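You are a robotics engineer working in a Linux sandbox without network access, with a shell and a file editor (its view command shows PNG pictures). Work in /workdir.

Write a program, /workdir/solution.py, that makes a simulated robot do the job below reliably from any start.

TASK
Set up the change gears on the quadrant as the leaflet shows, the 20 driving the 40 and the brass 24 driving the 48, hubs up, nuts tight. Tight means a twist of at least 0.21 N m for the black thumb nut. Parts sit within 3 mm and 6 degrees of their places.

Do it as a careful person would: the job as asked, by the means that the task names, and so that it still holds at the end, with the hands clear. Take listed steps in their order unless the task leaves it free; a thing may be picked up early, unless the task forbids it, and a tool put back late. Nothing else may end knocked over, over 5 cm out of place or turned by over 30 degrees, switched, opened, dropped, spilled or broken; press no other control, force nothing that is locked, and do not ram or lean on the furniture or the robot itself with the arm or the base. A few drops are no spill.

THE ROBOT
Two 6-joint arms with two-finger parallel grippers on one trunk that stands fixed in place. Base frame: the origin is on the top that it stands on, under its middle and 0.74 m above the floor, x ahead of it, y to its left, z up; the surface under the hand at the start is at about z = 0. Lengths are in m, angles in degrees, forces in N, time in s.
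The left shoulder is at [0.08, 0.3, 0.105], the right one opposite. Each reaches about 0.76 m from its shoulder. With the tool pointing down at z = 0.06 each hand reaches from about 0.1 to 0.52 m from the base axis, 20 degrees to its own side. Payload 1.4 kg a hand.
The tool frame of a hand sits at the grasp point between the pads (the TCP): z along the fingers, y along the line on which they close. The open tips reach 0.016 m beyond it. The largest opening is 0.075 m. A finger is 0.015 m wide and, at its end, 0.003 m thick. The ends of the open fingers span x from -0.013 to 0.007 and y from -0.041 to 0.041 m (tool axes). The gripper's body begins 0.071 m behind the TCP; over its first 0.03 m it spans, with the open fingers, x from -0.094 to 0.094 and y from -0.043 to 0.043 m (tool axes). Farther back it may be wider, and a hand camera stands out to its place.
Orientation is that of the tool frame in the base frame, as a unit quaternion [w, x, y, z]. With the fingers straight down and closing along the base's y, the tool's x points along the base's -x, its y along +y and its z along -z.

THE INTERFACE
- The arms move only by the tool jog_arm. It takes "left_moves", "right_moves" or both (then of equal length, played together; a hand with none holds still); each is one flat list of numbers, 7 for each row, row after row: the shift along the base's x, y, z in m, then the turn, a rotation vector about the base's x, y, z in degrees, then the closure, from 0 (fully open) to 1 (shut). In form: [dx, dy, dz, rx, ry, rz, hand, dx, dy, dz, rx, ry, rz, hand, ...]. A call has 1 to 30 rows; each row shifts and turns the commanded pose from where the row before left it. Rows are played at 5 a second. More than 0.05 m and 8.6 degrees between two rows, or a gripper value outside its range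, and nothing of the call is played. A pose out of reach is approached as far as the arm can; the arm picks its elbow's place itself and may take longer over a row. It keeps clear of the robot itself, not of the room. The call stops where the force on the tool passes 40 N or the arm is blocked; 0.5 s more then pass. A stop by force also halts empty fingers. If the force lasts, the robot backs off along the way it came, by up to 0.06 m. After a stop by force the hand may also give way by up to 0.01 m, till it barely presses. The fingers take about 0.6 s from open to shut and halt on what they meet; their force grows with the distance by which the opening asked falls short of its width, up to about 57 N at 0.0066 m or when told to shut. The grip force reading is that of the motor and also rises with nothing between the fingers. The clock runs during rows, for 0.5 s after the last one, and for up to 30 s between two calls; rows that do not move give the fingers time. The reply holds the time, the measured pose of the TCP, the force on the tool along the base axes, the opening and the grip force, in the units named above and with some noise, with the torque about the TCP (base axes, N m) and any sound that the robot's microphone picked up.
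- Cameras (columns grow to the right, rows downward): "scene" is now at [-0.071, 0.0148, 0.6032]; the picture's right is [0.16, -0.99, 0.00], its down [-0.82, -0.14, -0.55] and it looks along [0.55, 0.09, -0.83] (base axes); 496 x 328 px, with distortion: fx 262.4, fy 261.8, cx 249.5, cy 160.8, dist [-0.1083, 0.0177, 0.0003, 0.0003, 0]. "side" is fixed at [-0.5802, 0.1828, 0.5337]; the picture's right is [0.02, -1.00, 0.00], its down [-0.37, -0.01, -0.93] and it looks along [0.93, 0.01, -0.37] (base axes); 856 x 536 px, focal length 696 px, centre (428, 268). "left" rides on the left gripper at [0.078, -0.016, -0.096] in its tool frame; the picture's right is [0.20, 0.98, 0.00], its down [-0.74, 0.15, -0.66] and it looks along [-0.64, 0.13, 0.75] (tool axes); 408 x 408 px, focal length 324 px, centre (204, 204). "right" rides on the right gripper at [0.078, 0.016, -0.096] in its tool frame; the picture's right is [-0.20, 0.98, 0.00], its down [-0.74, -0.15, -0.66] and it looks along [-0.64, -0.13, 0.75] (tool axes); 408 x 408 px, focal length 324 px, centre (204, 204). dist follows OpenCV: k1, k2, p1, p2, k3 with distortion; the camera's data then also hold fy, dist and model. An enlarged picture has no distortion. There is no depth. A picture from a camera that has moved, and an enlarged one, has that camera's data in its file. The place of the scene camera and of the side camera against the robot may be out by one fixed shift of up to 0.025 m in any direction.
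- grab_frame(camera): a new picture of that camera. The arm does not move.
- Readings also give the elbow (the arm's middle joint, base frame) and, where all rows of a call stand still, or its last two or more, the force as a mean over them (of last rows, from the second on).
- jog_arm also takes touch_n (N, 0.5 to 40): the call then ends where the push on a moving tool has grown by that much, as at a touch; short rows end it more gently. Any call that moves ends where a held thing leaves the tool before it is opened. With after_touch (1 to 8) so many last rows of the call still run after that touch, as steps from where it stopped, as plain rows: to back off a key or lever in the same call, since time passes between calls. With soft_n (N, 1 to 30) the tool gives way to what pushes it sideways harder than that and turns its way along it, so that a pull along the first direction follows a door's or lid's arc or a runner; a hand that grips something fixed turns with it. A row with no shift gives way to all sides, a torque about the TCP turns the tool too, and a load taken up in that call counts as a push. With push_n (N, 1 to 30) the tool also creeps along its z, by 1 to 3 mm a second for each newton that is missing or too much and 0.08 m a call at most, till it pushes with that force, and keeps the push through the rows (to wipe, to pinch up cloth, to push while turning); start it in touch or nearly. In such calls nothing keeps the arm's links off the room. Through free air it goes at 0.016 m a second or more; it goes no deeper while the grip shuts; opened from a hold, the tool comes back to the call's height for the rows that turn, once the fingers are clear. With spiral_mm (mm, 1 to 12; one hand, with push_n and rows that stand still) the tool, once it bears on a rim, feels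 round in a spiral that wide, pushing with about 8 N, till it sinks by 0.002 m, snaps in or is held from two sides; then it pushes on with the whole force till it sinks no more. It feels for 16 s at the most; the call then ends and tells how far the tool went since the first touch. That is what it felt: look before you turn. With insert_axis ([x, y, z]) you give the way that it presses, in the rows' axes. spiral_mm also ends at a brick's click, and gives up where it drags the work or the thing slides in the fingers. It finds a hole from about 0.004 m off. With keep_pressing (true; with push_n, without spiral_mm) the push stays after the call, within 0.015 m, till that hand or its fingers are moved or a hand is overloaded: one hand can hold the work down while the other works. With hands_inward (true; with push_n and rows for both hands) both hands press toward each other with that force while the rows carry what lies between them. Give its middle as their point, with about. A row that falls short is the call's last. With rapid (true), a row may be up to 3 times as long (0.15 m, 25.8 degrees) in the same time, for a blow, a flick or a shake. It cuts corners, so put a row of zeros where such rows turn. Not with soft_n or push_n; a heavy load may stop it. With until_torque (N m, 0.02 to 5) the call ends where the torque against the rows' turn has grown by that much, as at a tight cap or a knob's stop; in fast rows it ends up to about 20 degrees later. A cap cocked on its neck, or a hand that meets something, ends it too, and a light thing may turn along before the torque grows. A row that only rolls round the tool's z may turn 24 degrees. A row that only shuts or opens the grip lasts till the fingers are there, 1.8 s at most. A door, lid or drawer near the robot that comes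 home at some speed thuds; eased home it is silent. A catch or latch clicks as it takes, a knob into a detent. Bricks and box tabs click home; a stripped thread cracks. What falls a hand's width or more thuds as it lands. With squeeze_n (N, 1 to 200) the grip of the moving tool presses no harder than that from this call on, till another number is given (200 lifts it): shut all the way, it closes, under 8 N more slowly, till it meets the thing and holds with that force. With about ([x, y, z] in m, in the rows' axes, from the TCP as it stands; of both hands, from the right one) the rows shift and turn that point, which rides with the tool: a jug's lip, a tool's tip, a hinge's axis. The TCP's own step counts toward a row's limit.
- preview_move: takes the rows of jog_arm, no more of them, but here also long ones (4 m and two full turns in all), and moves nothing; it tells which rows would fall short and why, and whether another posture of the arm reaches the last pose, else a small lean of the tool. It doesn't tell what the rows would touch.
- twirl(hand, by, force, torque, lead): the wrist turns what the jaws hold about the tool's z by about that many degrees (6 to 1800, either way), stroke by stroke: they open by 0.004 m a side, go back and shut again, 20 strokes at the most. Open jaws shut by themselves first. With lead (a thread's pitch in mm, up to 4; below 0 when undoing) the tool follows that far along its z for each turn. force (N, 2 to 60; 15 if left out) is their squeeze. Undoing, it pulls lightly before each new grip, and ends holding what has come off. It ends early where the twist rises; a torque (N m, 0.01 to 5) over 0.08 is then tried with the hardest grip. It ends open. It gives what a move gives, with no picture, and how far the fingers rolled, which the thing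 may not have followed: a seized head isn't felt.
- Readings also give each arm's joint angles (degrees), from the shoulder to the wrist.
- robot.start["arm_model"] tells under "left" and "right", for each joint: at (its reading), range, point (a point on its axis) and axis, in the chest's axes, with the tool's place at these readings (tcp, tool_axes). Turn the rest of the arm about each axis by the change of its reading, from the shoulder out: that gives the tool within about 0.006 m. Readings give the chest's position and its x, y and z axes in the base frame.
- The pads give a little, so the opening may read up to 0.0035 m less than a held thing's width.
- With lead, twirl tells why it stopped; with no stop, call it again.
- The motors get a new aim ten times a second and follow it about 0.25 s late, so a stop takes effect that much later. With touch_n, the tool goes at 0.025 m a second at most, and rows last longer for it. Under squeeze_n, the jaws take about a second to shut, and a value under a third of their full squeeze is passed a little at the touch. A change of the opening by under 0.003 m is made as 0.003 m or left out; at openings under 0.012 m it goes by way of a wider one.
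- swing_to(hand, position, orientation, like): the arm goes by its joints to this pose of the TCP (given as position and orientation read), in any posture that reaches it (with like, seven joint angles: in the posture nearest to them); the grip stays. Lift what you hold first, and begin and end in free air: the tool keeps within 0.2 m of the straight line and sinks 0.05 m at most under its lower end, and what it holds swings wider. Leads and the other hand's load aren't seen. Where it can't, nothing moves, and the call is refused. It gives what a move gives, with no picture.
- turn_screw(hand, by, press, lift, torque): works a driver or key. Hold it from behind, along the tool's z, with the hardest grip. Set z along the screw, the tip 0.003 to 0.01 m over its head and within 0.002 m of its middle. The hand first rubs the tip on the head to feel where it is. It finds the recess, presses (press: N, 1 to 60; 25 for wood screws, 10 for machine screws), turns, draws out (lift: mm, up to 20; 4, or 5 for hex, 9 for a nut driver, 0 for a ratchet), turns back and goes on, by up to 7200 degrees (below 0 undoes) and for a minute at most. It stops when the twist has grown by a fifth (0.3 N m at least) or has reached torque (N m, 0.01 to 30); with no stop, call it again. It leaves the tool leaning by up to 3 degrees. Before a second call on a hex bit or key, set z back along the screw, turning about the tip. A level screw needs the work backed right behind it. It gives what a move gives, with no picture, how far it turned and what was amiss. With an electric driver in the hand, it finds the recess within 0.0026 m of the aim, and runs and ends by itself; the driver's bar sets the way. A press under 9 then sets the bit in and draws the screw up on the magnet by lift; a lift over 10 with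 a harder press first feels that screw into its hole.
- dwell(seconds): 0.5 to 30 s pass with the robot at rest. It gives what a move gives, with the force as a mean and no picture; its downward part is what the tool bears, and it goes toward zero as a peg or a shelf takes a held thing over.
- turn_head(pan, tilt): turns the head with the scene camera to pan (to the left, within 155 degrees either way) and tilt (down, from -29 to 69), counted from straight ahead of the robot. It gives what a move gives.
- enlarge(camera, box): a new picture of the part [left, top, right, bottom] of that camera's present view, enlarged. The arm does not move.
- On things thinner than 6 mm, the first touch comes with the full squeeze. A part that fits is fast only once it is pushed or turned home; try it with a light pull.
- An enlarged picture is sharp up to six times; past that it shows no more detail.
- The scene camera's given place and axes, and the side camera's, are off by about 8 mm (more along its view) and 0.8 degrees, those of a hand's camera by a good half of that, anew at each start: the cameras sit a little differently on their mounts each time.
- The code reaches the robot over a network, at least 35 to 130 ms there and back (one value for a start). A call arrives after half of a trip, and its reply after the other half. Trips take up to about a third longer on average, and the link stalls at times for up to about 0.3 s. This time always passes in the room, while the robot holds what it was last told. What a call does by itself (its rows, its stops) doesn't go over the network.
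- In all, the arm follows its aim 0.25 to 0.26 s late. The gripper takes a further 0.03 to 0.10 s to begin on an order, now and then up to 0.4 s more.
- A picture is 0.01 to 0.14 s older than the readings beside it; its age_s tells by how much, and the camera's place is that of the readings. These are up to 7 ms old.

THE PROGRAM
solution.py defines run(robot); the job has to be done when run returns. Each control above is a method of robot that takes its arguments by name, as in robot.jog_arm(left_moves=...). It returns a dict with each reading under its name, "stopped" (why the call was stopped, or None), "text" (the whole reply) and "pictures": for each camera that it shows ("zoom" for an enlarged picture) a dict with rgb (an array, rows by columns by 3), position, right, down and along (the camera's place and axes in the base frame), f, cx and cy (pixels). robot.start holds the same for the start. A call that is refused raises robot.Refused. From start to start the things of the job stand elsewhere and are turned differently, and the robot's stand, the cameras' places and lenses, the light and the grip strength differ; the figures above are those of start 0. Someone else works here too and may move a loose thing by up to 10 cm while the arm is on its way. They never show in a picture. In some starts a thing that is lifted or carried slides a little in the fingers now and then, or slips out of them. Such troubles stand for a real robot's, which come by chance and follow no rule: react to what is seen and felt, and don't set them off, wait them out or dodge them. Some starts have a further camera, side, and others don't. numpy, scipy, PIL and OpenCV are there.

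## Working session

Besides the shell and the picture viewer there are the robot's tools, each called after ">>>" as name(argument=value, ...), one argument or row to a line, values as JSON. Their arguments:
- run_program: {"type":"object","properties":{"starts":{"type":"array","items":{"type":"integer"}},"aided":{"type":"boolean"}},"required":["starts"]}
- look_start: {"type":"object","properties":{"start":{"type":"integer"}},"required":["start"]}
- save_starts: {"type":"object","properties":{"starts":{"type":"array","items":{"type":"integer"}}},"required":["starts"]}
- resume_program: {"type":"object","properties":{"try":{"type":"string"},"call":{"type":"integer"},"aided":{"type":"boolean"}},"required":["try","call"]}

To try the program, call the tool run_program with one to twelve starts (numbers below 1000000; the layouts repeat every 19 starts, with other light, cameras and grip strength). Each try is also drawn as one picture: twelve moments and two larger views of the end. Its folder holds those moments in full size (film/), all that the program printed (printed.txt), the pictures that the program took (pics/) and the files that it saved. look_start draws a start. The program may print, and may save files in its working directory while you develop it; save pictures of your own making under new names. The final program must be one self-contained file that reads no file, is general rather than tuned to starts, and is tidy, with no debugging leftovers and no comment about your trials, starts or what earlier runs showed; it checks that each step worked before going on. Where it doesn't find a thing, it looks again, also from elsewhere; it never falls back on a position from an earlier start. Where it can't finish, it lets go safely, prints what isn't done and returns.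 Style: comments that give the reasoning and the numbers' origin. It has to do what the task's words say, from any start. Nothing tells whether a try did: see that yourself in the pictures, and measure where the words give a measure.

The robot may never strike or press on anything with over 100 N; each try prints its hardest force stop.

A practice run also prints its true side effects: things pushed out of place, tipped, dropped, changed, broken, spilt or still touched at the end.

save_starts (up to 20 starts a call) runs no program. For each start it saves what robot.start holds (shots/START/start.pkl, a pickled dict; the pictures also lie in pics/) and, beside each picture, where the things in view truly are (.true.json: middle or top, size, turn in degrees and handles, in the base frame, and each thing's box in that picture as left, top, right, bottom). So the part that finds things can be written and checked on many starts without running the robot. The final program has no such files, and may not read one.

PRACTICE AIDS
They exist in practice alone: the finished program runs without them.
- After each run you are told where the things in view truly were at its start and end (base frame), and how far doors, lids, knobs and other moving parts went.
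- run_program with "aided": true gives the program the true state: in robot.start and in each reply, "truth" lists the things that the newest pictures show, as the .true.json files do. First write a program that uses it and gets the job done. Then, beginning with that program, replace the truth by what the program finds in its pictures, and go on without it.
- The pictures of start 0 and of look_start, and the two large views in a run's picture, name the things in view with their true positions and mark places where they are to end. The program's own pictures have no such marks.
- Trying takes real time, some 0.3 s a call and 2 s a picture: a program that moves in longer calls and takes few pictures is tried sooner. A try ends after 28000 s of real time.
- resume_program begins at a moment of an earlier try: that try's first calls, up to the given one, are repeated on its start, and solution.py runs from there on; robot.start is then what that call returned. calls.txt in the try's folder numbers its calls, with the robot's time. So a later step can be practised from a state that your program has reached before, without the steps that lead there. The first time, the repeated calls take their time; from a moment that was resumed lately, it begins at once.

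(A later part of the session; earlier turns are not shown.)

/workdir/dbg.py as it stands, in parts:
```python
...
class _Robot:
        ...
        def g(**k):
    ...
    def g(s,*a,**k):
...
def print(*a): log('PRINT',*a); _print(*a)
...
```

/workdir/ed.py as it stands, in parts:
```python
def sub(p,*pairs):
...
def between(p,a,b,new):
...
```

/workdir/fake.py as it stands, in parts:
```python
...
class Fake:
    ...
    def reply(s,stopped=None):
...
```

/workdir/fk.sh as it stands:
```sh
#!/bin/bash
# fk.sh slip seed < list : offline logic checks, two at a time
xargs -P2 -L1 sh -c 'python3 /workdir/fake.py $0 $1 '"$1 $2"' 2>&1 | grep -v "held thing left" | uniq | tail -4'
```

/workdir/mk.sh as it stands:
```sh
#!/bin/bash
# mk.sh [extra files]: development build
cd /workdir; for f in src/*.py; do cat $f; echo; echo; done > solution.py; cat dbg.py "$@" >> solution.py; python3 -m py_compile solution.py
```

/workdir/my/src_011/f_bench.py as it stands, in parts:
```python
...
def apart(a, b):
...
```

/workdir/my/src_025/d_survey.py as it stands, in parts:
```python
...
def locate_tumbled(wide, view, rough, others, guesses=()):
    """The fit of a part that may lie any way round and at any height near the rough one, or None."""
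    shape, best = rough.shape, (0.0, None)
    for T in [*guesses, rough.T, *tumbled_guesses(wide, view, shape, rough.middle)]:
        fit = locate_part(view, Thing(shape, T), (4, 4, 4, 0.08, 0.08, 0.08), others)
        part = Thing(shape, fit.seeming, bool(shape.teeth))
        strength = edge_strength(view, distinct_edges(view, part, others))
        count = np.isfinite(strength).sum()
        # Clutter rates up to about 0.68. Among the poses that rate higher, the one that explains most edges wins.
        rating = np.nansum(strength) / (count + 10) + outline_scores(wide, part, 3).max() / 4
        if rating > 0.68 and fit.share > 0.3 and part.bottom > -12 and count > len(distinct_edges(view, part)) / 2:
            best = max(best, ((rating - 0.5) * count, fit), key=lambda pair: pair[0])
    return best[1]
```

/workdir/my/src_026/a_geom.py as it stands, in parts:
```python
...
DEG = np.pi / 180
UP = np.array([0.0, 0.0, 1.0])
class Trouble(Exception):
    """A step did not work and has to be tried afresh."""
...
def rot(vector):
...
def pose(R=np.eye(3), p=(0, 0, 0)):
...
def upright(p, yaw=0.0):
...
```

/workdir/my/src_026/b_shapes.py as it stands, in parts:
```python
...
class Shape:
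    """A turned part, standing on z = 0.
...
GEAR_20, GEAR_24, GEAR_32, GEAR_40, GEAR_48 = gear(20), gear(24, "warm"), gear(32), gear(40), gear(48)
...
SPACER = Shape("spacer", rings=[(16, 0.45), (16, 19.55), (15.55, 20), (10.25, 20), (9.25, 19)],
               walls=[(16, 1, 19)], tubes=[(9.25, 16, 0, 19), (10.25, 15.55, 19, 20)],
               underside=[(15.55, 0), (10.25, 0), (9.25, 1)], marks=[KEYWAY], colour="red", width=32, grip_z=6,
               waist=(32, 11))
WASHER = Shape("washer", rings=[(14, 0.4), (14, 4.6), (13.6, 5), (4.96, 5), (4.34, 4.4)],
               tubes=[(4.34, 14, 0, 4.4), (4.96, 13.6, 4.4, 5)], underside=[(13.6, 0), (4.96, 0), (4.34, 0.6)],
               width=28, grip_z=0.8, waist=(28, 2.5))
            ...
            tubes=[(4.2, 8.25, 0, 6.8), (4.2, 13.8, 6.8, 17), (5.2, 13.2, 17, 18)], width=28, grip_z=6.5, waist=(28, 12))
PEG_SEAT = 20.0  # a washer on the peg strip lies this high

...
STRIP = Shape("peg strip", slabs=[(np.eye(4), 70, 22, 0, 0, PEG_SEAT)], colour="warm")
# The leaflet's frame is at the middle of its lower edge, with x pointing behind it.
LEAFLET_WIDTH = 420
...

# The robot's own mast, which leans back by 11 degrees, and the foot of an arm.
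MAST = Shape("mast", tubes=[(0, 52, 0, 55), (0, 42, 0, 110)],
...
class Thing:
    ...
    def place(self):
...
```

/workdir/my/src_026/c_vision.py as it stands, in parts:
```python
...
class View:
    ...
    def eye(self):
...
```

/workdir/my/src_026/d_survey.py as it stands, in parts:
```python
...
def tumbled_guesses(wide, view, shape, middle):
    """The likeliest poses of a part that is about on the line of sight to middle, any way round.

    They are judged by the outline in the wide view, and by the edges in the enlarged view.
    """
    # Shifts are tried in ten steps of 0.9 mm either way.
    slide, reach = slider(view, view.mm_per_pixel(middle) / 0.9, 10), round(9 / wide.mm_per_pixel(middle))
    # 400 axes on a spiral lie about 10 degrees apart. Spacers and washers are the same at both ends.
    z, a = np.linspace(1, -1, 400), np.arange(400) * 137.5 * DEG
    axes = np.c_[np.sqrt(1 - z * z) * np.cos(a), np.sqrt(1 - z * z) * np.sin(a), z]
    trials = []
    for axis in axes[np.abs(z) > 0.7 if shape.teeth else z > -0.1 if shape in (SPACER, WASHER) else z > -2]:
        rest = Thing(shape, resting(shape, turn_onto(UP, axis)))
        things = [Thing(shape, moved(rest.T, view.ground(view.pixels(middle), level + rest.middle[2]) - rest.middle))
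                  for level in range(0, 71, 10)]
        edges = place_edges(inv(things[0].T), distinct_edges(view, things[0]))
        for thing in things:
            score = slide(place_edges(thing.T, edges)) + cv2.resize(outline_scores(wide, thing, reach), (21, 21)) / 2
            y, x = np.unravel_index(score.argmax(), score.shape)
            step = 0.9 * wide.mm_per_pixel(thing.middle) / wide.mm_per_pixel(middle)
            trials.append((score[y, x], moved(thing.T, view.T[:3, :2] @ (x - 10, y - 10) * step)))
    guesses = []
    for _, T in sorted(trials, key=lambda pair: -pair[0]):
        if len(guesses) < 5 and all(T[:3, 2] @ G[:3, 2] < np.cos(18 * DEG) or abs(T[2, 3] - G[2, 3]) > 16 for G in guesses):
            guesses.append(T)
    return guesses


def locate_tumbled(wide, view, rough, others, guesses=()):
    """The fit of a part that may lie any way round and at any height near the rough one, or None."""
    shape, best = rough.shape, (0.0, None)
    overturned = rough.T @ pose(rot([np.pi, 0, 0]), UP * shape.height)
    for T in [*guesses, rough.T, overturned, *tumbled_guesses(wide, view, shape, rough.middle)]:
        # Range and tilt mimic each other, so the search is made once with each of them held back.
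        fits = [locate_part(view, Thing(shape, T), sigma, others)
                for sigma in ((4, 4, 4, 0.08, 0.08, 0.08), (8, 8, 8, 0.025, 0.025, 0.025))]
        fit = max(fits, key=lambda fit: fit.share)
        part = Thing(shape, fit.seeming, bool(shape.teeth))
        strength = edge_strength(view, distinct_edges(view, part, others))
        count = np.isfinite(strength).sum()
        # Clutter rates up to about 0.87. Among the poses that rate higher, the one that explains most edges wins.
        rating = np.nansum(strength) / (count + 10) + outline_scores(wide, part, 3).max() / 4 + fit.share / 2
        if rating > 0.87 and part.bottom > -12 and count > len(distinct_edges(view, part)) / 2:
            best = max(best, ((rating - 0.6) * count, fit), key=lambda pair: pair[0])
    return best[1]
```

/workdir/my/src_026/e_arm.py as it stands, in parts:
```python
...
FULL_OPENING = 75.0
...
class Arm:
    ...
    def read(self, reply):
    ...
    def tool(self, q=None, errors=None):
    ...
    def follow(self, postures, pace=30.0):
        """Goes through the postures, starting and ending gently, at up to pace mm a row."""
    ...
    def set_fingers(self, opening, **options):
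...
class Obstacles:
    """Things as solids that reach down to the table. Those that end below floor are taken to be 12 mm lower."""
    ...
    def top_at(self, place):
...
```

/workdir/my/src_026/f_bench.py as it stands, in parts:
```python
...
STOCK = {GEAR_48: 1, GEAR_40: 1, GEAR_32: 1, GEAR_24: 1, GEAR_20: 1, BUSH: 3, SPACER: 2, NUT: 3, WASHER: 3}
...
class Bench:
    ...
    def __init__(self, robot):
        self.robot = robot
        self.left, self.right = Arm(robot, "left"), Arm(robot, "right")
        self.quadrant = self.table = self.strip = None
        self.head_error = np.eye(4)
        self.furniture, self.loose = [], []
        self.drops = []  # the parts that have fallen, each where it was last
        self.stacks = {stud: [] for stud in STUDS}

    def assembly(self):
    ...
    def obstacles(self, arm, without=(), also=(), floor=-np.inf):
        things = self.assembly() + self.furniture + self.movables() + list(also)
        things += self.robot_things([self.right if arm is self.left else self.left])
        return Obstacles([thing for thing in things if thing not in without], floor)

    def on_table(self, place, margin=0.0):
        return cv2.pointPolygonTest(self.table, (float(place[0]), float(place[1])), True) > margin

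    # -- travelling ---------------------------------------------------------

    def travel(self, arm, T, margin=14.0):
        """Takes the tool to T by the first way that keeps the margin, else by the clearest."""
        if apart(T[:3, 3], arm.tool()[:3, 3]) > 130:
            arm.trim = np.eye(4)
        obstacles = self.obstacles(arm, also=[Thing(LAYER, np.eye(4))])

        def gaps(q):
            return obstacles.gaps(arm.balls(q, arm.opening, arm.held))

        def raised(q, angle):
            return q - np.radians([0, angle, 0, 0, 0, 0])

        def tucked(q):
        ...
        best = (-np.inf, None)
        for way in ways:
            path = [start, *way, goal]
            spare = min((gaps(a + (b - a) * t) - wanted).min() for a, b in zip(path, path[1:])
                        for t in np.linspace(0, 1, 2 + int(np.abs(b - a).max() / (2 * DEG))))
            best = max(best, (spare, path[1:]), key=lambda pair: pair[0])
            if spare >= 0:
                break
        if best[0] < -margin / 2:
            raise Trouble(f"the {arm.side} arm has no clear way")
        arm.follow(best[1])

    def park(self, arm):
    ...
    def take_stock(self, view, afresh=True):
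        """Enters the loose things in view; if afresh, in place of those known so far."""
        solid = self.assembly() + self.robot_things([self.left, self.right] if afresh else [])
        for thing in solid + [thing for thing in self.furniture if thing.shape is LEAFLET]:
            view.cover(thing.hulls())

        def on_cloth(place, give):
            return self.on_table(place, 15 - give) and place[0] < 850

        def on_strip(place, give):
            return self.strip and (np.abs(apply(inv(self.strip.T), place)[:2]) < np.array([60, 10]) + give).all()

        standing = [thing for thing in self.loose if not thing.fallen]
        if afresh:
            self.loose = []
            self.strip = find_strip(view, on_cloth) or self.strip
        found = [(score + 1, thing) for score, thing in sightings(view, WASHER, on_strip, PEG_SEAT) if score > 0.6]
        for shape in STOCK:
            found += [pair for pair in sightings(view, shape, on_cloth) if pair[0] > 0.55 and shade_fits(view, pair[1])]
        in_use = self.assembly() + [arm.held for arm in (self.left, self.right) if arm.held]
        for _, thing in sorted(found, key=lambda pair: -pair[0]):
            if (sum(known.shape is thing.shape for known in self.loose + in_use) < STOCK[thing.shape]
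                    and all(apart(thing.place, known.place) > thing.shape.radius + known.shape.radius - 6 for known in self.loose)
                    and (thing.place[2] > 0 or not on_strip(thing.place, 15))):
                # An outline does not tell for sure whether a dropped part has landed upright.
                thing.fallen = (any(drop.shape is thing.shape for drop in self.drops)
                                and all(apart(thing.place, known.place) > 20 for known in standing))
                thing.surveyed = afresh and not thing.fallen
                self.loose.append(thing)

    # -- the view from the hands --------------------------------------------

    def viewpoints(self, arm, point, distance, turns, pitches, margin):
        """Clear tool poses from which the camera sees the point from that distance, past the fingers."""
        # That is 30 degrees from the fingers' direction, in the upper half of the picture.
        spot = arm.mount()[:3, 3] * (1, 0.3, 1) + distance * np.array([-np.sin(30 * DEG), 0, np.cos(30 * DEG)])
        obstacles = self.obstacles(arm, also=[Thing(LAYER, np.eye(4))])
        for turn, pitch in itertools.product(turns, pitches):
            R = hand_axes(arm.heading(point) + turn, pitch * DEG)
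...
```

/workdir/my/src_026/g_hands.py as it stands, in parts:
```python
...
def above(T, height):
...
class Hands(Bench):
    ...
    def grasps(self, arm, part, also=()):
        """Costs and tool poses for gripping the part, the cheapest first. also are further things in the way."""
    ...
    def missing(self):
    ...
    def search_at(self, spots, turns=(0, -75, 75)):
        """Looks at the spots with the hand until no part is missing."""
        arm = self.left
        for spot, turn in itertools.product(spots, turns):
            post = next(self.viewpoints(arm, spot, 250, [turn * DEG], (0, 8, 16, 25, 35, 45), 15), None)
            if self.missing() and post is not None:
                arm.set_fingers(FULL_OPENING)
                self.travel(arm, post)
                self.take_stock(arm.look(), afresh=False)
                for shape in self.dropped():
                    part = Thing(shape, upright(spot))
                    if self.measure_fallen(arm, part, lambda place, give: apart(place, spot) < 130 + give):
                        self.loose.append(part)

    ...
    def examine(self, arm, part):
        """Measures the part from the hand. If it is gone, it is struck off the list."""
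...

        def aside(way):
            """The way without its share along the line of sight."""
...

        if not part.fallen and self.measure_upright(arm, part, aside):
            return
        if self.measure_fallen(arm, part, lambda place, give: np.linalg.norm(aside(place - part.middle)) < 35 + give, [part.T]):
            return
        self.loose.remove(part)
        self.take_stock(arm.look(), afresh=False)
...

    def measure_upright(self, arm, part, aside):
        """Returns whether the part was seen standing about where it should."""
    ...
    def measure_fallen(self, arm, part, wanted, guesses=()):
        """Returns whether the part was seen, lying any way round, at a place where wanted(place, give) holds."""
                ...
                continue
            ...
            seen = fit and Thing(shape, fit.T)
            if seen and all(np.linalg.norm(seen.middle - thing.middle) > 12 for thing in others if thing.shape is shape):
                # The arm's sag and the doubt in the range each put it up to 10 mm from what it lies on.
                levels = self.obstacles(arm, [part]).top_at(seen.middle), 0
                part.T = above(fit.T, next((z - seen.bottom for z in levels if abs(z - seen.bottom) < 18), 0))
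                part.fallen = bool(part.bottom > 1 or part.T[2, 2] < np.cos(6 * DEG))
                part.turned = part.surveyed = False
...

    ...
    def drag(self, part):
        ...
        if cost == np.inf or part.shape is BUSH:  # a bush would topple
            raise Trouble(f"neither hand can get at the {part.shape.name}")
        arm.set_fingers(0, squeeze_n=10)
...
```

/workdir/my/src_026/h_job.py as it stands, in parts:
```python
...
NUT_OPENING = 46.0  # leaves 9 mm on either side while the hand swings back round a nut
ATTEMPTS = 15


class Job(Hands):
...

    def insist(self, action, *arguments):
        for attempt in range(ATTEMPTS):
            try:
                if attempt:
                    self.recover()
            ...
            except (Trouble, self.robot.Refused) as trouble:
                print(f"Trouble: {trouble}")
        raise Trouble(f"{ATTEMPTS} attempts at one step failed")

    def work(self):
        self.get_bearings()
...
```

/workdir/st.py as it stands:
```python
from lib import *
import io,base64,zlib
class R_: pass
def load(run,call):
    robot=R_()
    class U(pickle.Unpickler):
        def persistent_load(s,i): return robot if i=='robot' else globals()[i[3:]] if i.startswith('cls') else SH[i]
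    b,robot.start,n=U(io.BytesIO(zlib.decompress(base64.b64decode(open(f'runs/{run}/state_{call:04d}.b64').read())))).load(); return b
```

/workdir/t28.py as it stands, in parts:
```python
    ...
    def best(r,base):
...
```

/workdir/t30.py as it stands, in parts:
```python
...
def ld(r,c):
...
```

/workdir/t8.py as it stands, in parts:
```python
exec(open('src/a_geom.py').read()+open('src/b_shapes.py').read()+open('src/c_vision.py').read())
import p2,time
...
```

View /workdir/my/m.png

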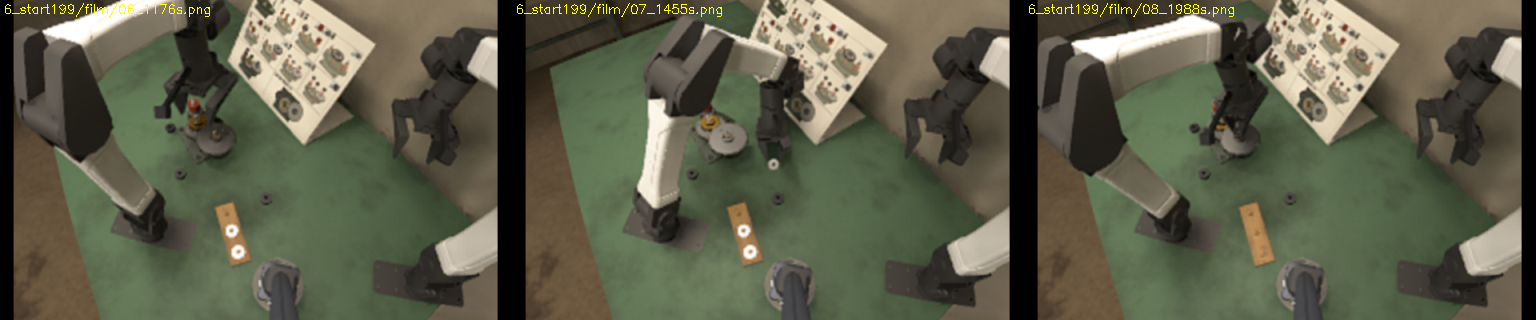

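```bash
cd /workdir && python3 - <<'E'
from ed import *
sub('src/b_shapes.py',
("PEG_SEAT = 20.0","REVERSIBLE = (SPACER, WASHER)  # the same at both ends\nPEG_SEAT = 20.0"))
between('src/b_shapes.py',"# The leaflet's frame","# The robot's own mast",'''# The leaflet's frame is at the middle of its lower edge, with x pointing behind it. It rises at 62 degrees;
# a steeper slab keeps the bulky wrist, whose outline is only known roughly, away from its top.
LEAFLET_WIDTH = 420
LEAFLET = Shape("leaflet", slabs=[(upright((96, 0, 0)), 96, LEAFLET_WIDTH / 2, 0, 0, 5)] + [
    (pose(rot([0, -slope * DEG, 0])) @ upright((150, 0, 0)), 150, LEAFLET_WIDTH / 2, 0, -5, 0) for slope in (62, 66)])

''')
sub('src/d_survey.py',
(" Spacers and washers are the same at both ends.",""),
("z > -0.1 if shape in (SPACER, WASHER) else","z > -0.1 if shape in REVERSIBLE else"),
("overturned = rough.T @ pose(rot([np.pi, 0, 0]), UP * shape.height)","overturned = [] if shape in REVERSIBLE else [rough.T @ pose(rot([np.pi, 0, 0]), UP * shape.height)]"),
("rough.T, overturned, *tumbled","rough.T, *overturned, *tumbled"),
("about 0.87. Among","about 0.68. Among"),(" / 4 + fit.share / 2\n"," / 4\n"),
("rating > 0.87 and part","rating > 0.68 and fit.share > 0.3 and part"),("(rating - 0.6)","(rating - 0.5)"))
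sub('src/f_bench.py',
("""        self.stacks = {""","""        self.doubted = []  # where a fallen part seemed to lie, but no hand could get at it
        self.stacks = {"""),
("""    # -- travelling ---""","""    def believable(self, thing):
        return sum(apart(thing.middle, place) < 20 for place in self.doubted) < 2

    # -- travelling ---"""),
('''    def travel(self, arm, T, margin=14.0):
        """Takes the tool to T by the first way that keeps the margin, else by the clearest."""
        if apart(T[:3, 3], arm.tool()[:3, 3]) > 130:
            arm.trim = np.eye(4)
''','''    def way_to(self, arm, T, margin):
        """The postures of the first way to T that keeps the margin, else of the clearest that keeps half of it."""
'''),
("""        if best[0] < -margin / 2:
            raise Trouble(f"the {arm.side} arm has no clear way")
        arm.follow(best[1])
""","""        return best[1] if best[0] > -margin / 2 else None

    def travel(self, arm, T, margin=14.0):
        if apart(T[:3, 3], arm.tool()[:3, 3]) > 130:
            arm.trim = np.eye(4)
        way = self.way_to(arm, T, margin)
        if not way:
            raise Trouble(f"the {arm.side} arm has no clear way")
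        arm.follow(way)
"""),
("""        standing = [thing for thing in self.loose if not thing.fallen]
        if afresh:
""","""        earlier = [thing for thing in self.loose if thing.shape in STOCK]
        if afresh:
"""))
between('src/f_bench.py',"        in_use = self.assembly()","    # -- the view from the hands",'''        for _, thing in found:
            # An outline does not tell for sure whether a dropped part has landed upright.
            thing.fallen = (any(drop.shape is thing.shape for drop in self.drops)
                            and all(known.fallen or apart(thing.place, known.place) > 20 for known in earlier))
            thing.surveyed = afresh and not thing.fallen
        found = [thing for _, thing in sorted(found, key=lambda pair: -pair[0])
                 if self.believable(thing) and (thing.place[2] > 0 or not on_strip(thing.place, 15))]
        in_use = self.assembly() + [arm.held for arm in (self.left, self.right) if arm.held]
        # A part that this view does not show is taken to be where it was.
        for thing in found + earlier:
            gaps = [apart(thing.place, known.place) - thing.shape.radius - known.shape.radius for known in self.loose]
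            count = sum(known.shape is thing.shape for known in self.loose + in_use)
            if count < STOCK[thing.shape] and min(gaps, default=0) > -6:
                self.loose.append(thing)

''')
sub('src/g_hands.py',
("""(0, 8, 16, 25, 35, 45), 15), None)
            if self.missing() and post is not None:
                arm.set_fingers(FULL_OPENING)
                self.travel(arm, post)
""","""(0, 8, 16, 25, 35, 45), 18), None)
            if self.missing() and post is not None and self.way_to(arm, post, 20):
                arm.set_fingers(FULL_OPENING)
                self.travel(arm, post, 20)
"""),
("""        if not part.fallen and self.measure_upright(arm, part, aside):
            return
        if self.measure_fallen(arm, part, lambda place, give: np.linalg.norm(aside(place - part.middle)) < 35 + give, [part.T]):
            return
""","""        def near(place, give):
            return np.linalg.norm(aside(place - part.middle)) < 35 + give and apart(place, part.middle) < 70 + give

        if not part.fallen and self.measure_upright(arm, part, aside) or self.measure_fallen(arm, part, near, [part.T]):
            return
"""),
("""            if seen and all(np.linalg.norm(seen.middle - thing.middle) > 12 for thing in others if thing.shape is shape):
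                # The arm's sag and the doubt in the range each put it up to 10 mm from what it lies on.
                levels = self.obstacles(arm, [part]).top_at(seen.middle), 0
                part.T = above(fit.T, next((z - seen.bottom for z in levels if abs(z - seen.bottom) < 18), 0))
""","""            if seen and self.believable(seen) and all(np.linalg.norm(seen.middle - thing.middle) > 12
                                                      for thing in others if thing.shape is shape):
                # The sagging arm sees things up to 10 mm high. A part that seems higher still is propped up.
                lift = self.obstacles(arm, [part]).top_at(seen.middle) - seen.bottom
                part.T = above(fit.T, lift if -11 < lift < 18 else -seen.bottom * (seen.bottom < 18))
"""),
("""            raise Trouble(f"neither hand""","""            if part.fallen:  # a fresh search will tell whether it is really there
                self.loose.remove(part)
                self.doubted.append(part.middle)
            raise Trouble(f"neither hand"""))
sub('src/h_job.py',("ATTEMPTS = 15\n","ATTEMPTS = 15\nPATIENCE = 2400  # seconds for one step: enough to search the whole bench twice\n"),
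("""    def insist(self, action, *arguments):
        for attempt in range(ATTEMPTS):
""","""    def insist(self, action, *arguments):
        start = self.left.reply["time_s"]
        for attempt in range(ATTEMPTS):
"""),
("""                print(f"Trouble: {trouble}")
        raise Trouble(f"{ATTEMPTS} attempts at one step failed")""","""                print(f"Trouble: {trouble}")
            if self.left.reply["time_s"] > start + PATIENCE:
                break
        raise Trouble("all attempts at one step failed")"""))
sub('dbg.py',("    return b\nSTATE","    if not hasattr(b,'doubted'): b.doubted=[]\n    return b\nSTATE"))
E
cat t31.py; cat my/firsts.txt | tr '\n' ';'; grep -n "self.robot_things(\[self.left" src/f_bench.py; sed -n '/def take_stock/,/view from the hands/p' src/f_bench.py
```

```text
from t30 import *
from multiprocessing import Pool
import random,sys
def collides(p,things):
    P=np.vstack(p.hulls())[::3]
    for t in things:
        for T,x,y,r,lo,hi in t.solids():
            Q=apply(inv(T),P); side=np.abs(Q[:,:2])-(x,y)
            if ((np.linalg.norm(np.maximum(side,0),axis=1)<=r)&(Q[:,2]>lo)&(Q[:,2]<hi)).any(): return True
def one(a):
    run,k,shape,tilt,seed=a; shape=SH[shape]; random.seed(seed)
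    call=int(sorted(glob.glob(f'runs/{run}/state_*'))[k][-8:-4]); b=ld(run,call); out=[]
    while len(out)<6:
        s=b.stud_pose(random.choice('ABC'),0,0)[:3,3]*(1,1,0)
        p=Thing(shape,upright(s+np.r_[random.gauss(0,50),random.gauss(0,50),0],random.uniform(-3.2,3.2))@resting(shape,(0,tilt*DEG,0))); p.fallen=tilt>0
        if collides(p,b.assembly()+b.movables()+b.furniture): continue
        under=-Obstacles(b.assembly()).gaps(np.array([[*p.middle[:2],0,0]])).min()
        if under>-3: continue
        b.loose.append(p); g=b.grasps(b.left,p) or b.grasps(b.right,p); b.loose.pop()
        out.append((round(-under),round(g[0][0]) if g else None))
    return out
if __name__=='__main__':
    runs=['022_start%d'%r for r in (152,156,165,166,168,169)]
    for k,shape,tilt in [(1,'bush',95),(1,'bush',0),(6,'spacer',90),(6,'spacer',0),(10,'washer',0),(13,'nut',0),(13,'nut',90)]:
        o=sorted(sum(Pool(2).map(one,[(r,k,shape,tilt,i) for i,r in enumerate(runs)]),[]),key=lambda x:x[0])
        print(shape,tilt,'none',sum(g is None for _,g in o),'/',len(o),[d for d,g in o if g is None],'median dist',o[18][0])
020_start134 45;020_start136 41;020_start137 40;020_start138 41;020_start139 41;020_start140 41;020_start141 41;020_start142 41;020_start143 40;020_start144 41;020_start145 44;020_start151 99;022_start152 41;022_start153 45;022_start154 41;022_start156 40;022_start158 41;022_start162 40;022_start165 41;022_start166 40;022_start167 41;022_start168 45;022_start169 44;022_start170 45;142:        solid = self.assembly() + self.robot_things([self.left, self.right] if afresh else [])
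    def take_stock(self, view, afresh=True):
        """Enters the loose things in view; if afresh, in place of those known so far."""
        solid = self.assembly() + self.robot_things([self.left, self.right] if afresh else [])
        for thing in solid + [thing for thing in self.furniture if thing.shape is LEAFLET]:
            view.cover(thing.hulls())

        def on_cloth(place, give):
            return self.on_table(place, 15 - give) and place[0] < 850

        def on_strip(place, give):
            return self.strip and (np.abs(apply(inv(self.strip.T), place)[:2]) < np.array([60, 10]) + give).all()

        earlier = [thing for thing in self.loose if thing.shape in STOCK]
        if afresh:
            self.loose = []
            self.strip = find_strip(view, on_cloth) or self.strip
        found = [(score + 1, thing) for score, thing in sightings(view, WASHER, on_strip, PEG_SEAT) if score > 0.6]
        for shape in STOCK:
            found += [pair for pair in sightings(view, shape, on_cloth) if pair[0] > 0.55 and shade_fits(view, pair[1])]
        for _, thing in found:
            # An outline does not tell for sure whether a dropped part has landed upright.
            thing.fallen = (any(drop.shape is thing.shape for drop in self.drops)
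                            and all(known.fallen or apart(thing.place, known.place) > 20 for known in earlier))
            thing.surveyed = afresh and not thing.fallen
        found = [thing for _, thing in sorted(found, key=lambda pair: -pair[0])
                 if self.believable(thing) and (thing.place[2] > 0 or not on_strip(thing.place, 15))]
        in_use = self.assembly() + [arm.held for arm in (self.left, self.right) if arm.held]
        # A part that this view does not show is taken to be where it was.
        for thing in found + earlier:
            gaps = [apart(thing.place, known.place) - thing.shape.radius - known.shape.radius for known in self.loose]
            count = sum(known.shape is thing.shape for known in self.loose + in_use)
            if count < STOCK[thing.shape] and min(gaps, default=0) > -6:
                self.loose.append(thing)

    # -- the view from the hands --------------------------------------------
```

```bash
cd /workdir && cat > t37.py <<'E'
from t30 import *
from multiprocessing import Pool
def one(l):
    r,c=l.split(); b=ld(r,int(c)); b.doubted=[]; out=[]; leaf=[t for t in b.furniture if t.shape is LEAFLET][0]; full=list(LEAFLET.solids)
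    for p in b.loose:
        if p.shape is GEAR_32 or Obstacles([leaf]).gaps(np.array([[*p.place,0]])).min()>130: continue
        cs=[]
        for sol in (full[:2],full):
            LEAFLET.solids=sol; g=b.grasps(b.left,p); cs.append(round(g[0][0],1) if g else None)
        if cs[0]!=cs[1]: out.append((p.shape.name,cs))
    return r,out
print([x for x in Pool(2).map(one,open('my/firsts.txt').read().split('\n')[:-1]) if x[1]])
E
python3 t37.py | sed 's/np.float64(\([^)]*\))/\1/g'; cat >> dbg.py <<'E'
_rec=Job.recover
def recover(s):
    if s.left.reply['time_s']>LIMIT: raise SystemError('time limit of the test')
    _rec(s)
Job.recover=recover
_sa=Job.search_at
def search_at(s,spots,*a):
    for spot in spots:
        if s.left.reply['time_s']>LIMIT: raise SystemError('time limit of the test')
        _sa(s,[spot],*a)
Job.search_at=search_at
LIMIT=4000
E
./mk.sh; sed -n '4p;17p' my/firsts.txt | ./fk.sh 0.015 5 2>&1 | tail -8 | cut -c1-200
```

```text
020_start138 done 15 t 3101 calls 1213 relays 11 right 0 drags 0 limits 0 drops 12 troubles 12
022_start158 done 15 t 3420 calls 1339 relays 17 right 0 drags 0 limits 0 drops 13 troubles 13
multiprocessing.pool.RemoteTraceback: 
"""
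Traceback (most recent call last):
  File "/workdir/t37.py", line 9, in one
    LEAFLET.solids=sol; g=b.grasps(b.left,p); cs.append(round(g[0][0],1) if g else None)
                          ~~~~~~~~^^^^^^^^^^
  File "<string>", line 1450, in grasps
  File "<string>", line 1393, in reluctance
AttributeError: 'Job' object has no attribute 'bad_grasps'
"""

The above exception was the direct cause of the following exception:

Traceback (most recent call last):
  File "/workdir/t37.py", line 12, in <module>
    print([x for x in Pool(2).map(one,open('my/firsts.txt').read().split('\n')[:-1]) if x[1]])
                      ~~~~~~~~~~~^^^^^^^^^^^^^^^^^^^^^^^^^^^^^^^^^^^^^^^^^^^^^^^^^^^
AttributeError: 'Job' object has no attribute 'bad_grasps'
```

```bash
cd /workdir && sed -i 's/b.doubted=\[\]; out/b.doubted=[]; b.bad_grasps=[]; out/' t37.py && python3 t37.py 2>&1 | sed 's/np.float64(\([^)]*\))/\1/g' | tail -3
```

```text
[]
```

```bash
cd /workdir && ./mk.sh && rm -rf my/src_027 && cp -r src my/src_027
```

```text
(no output)
```

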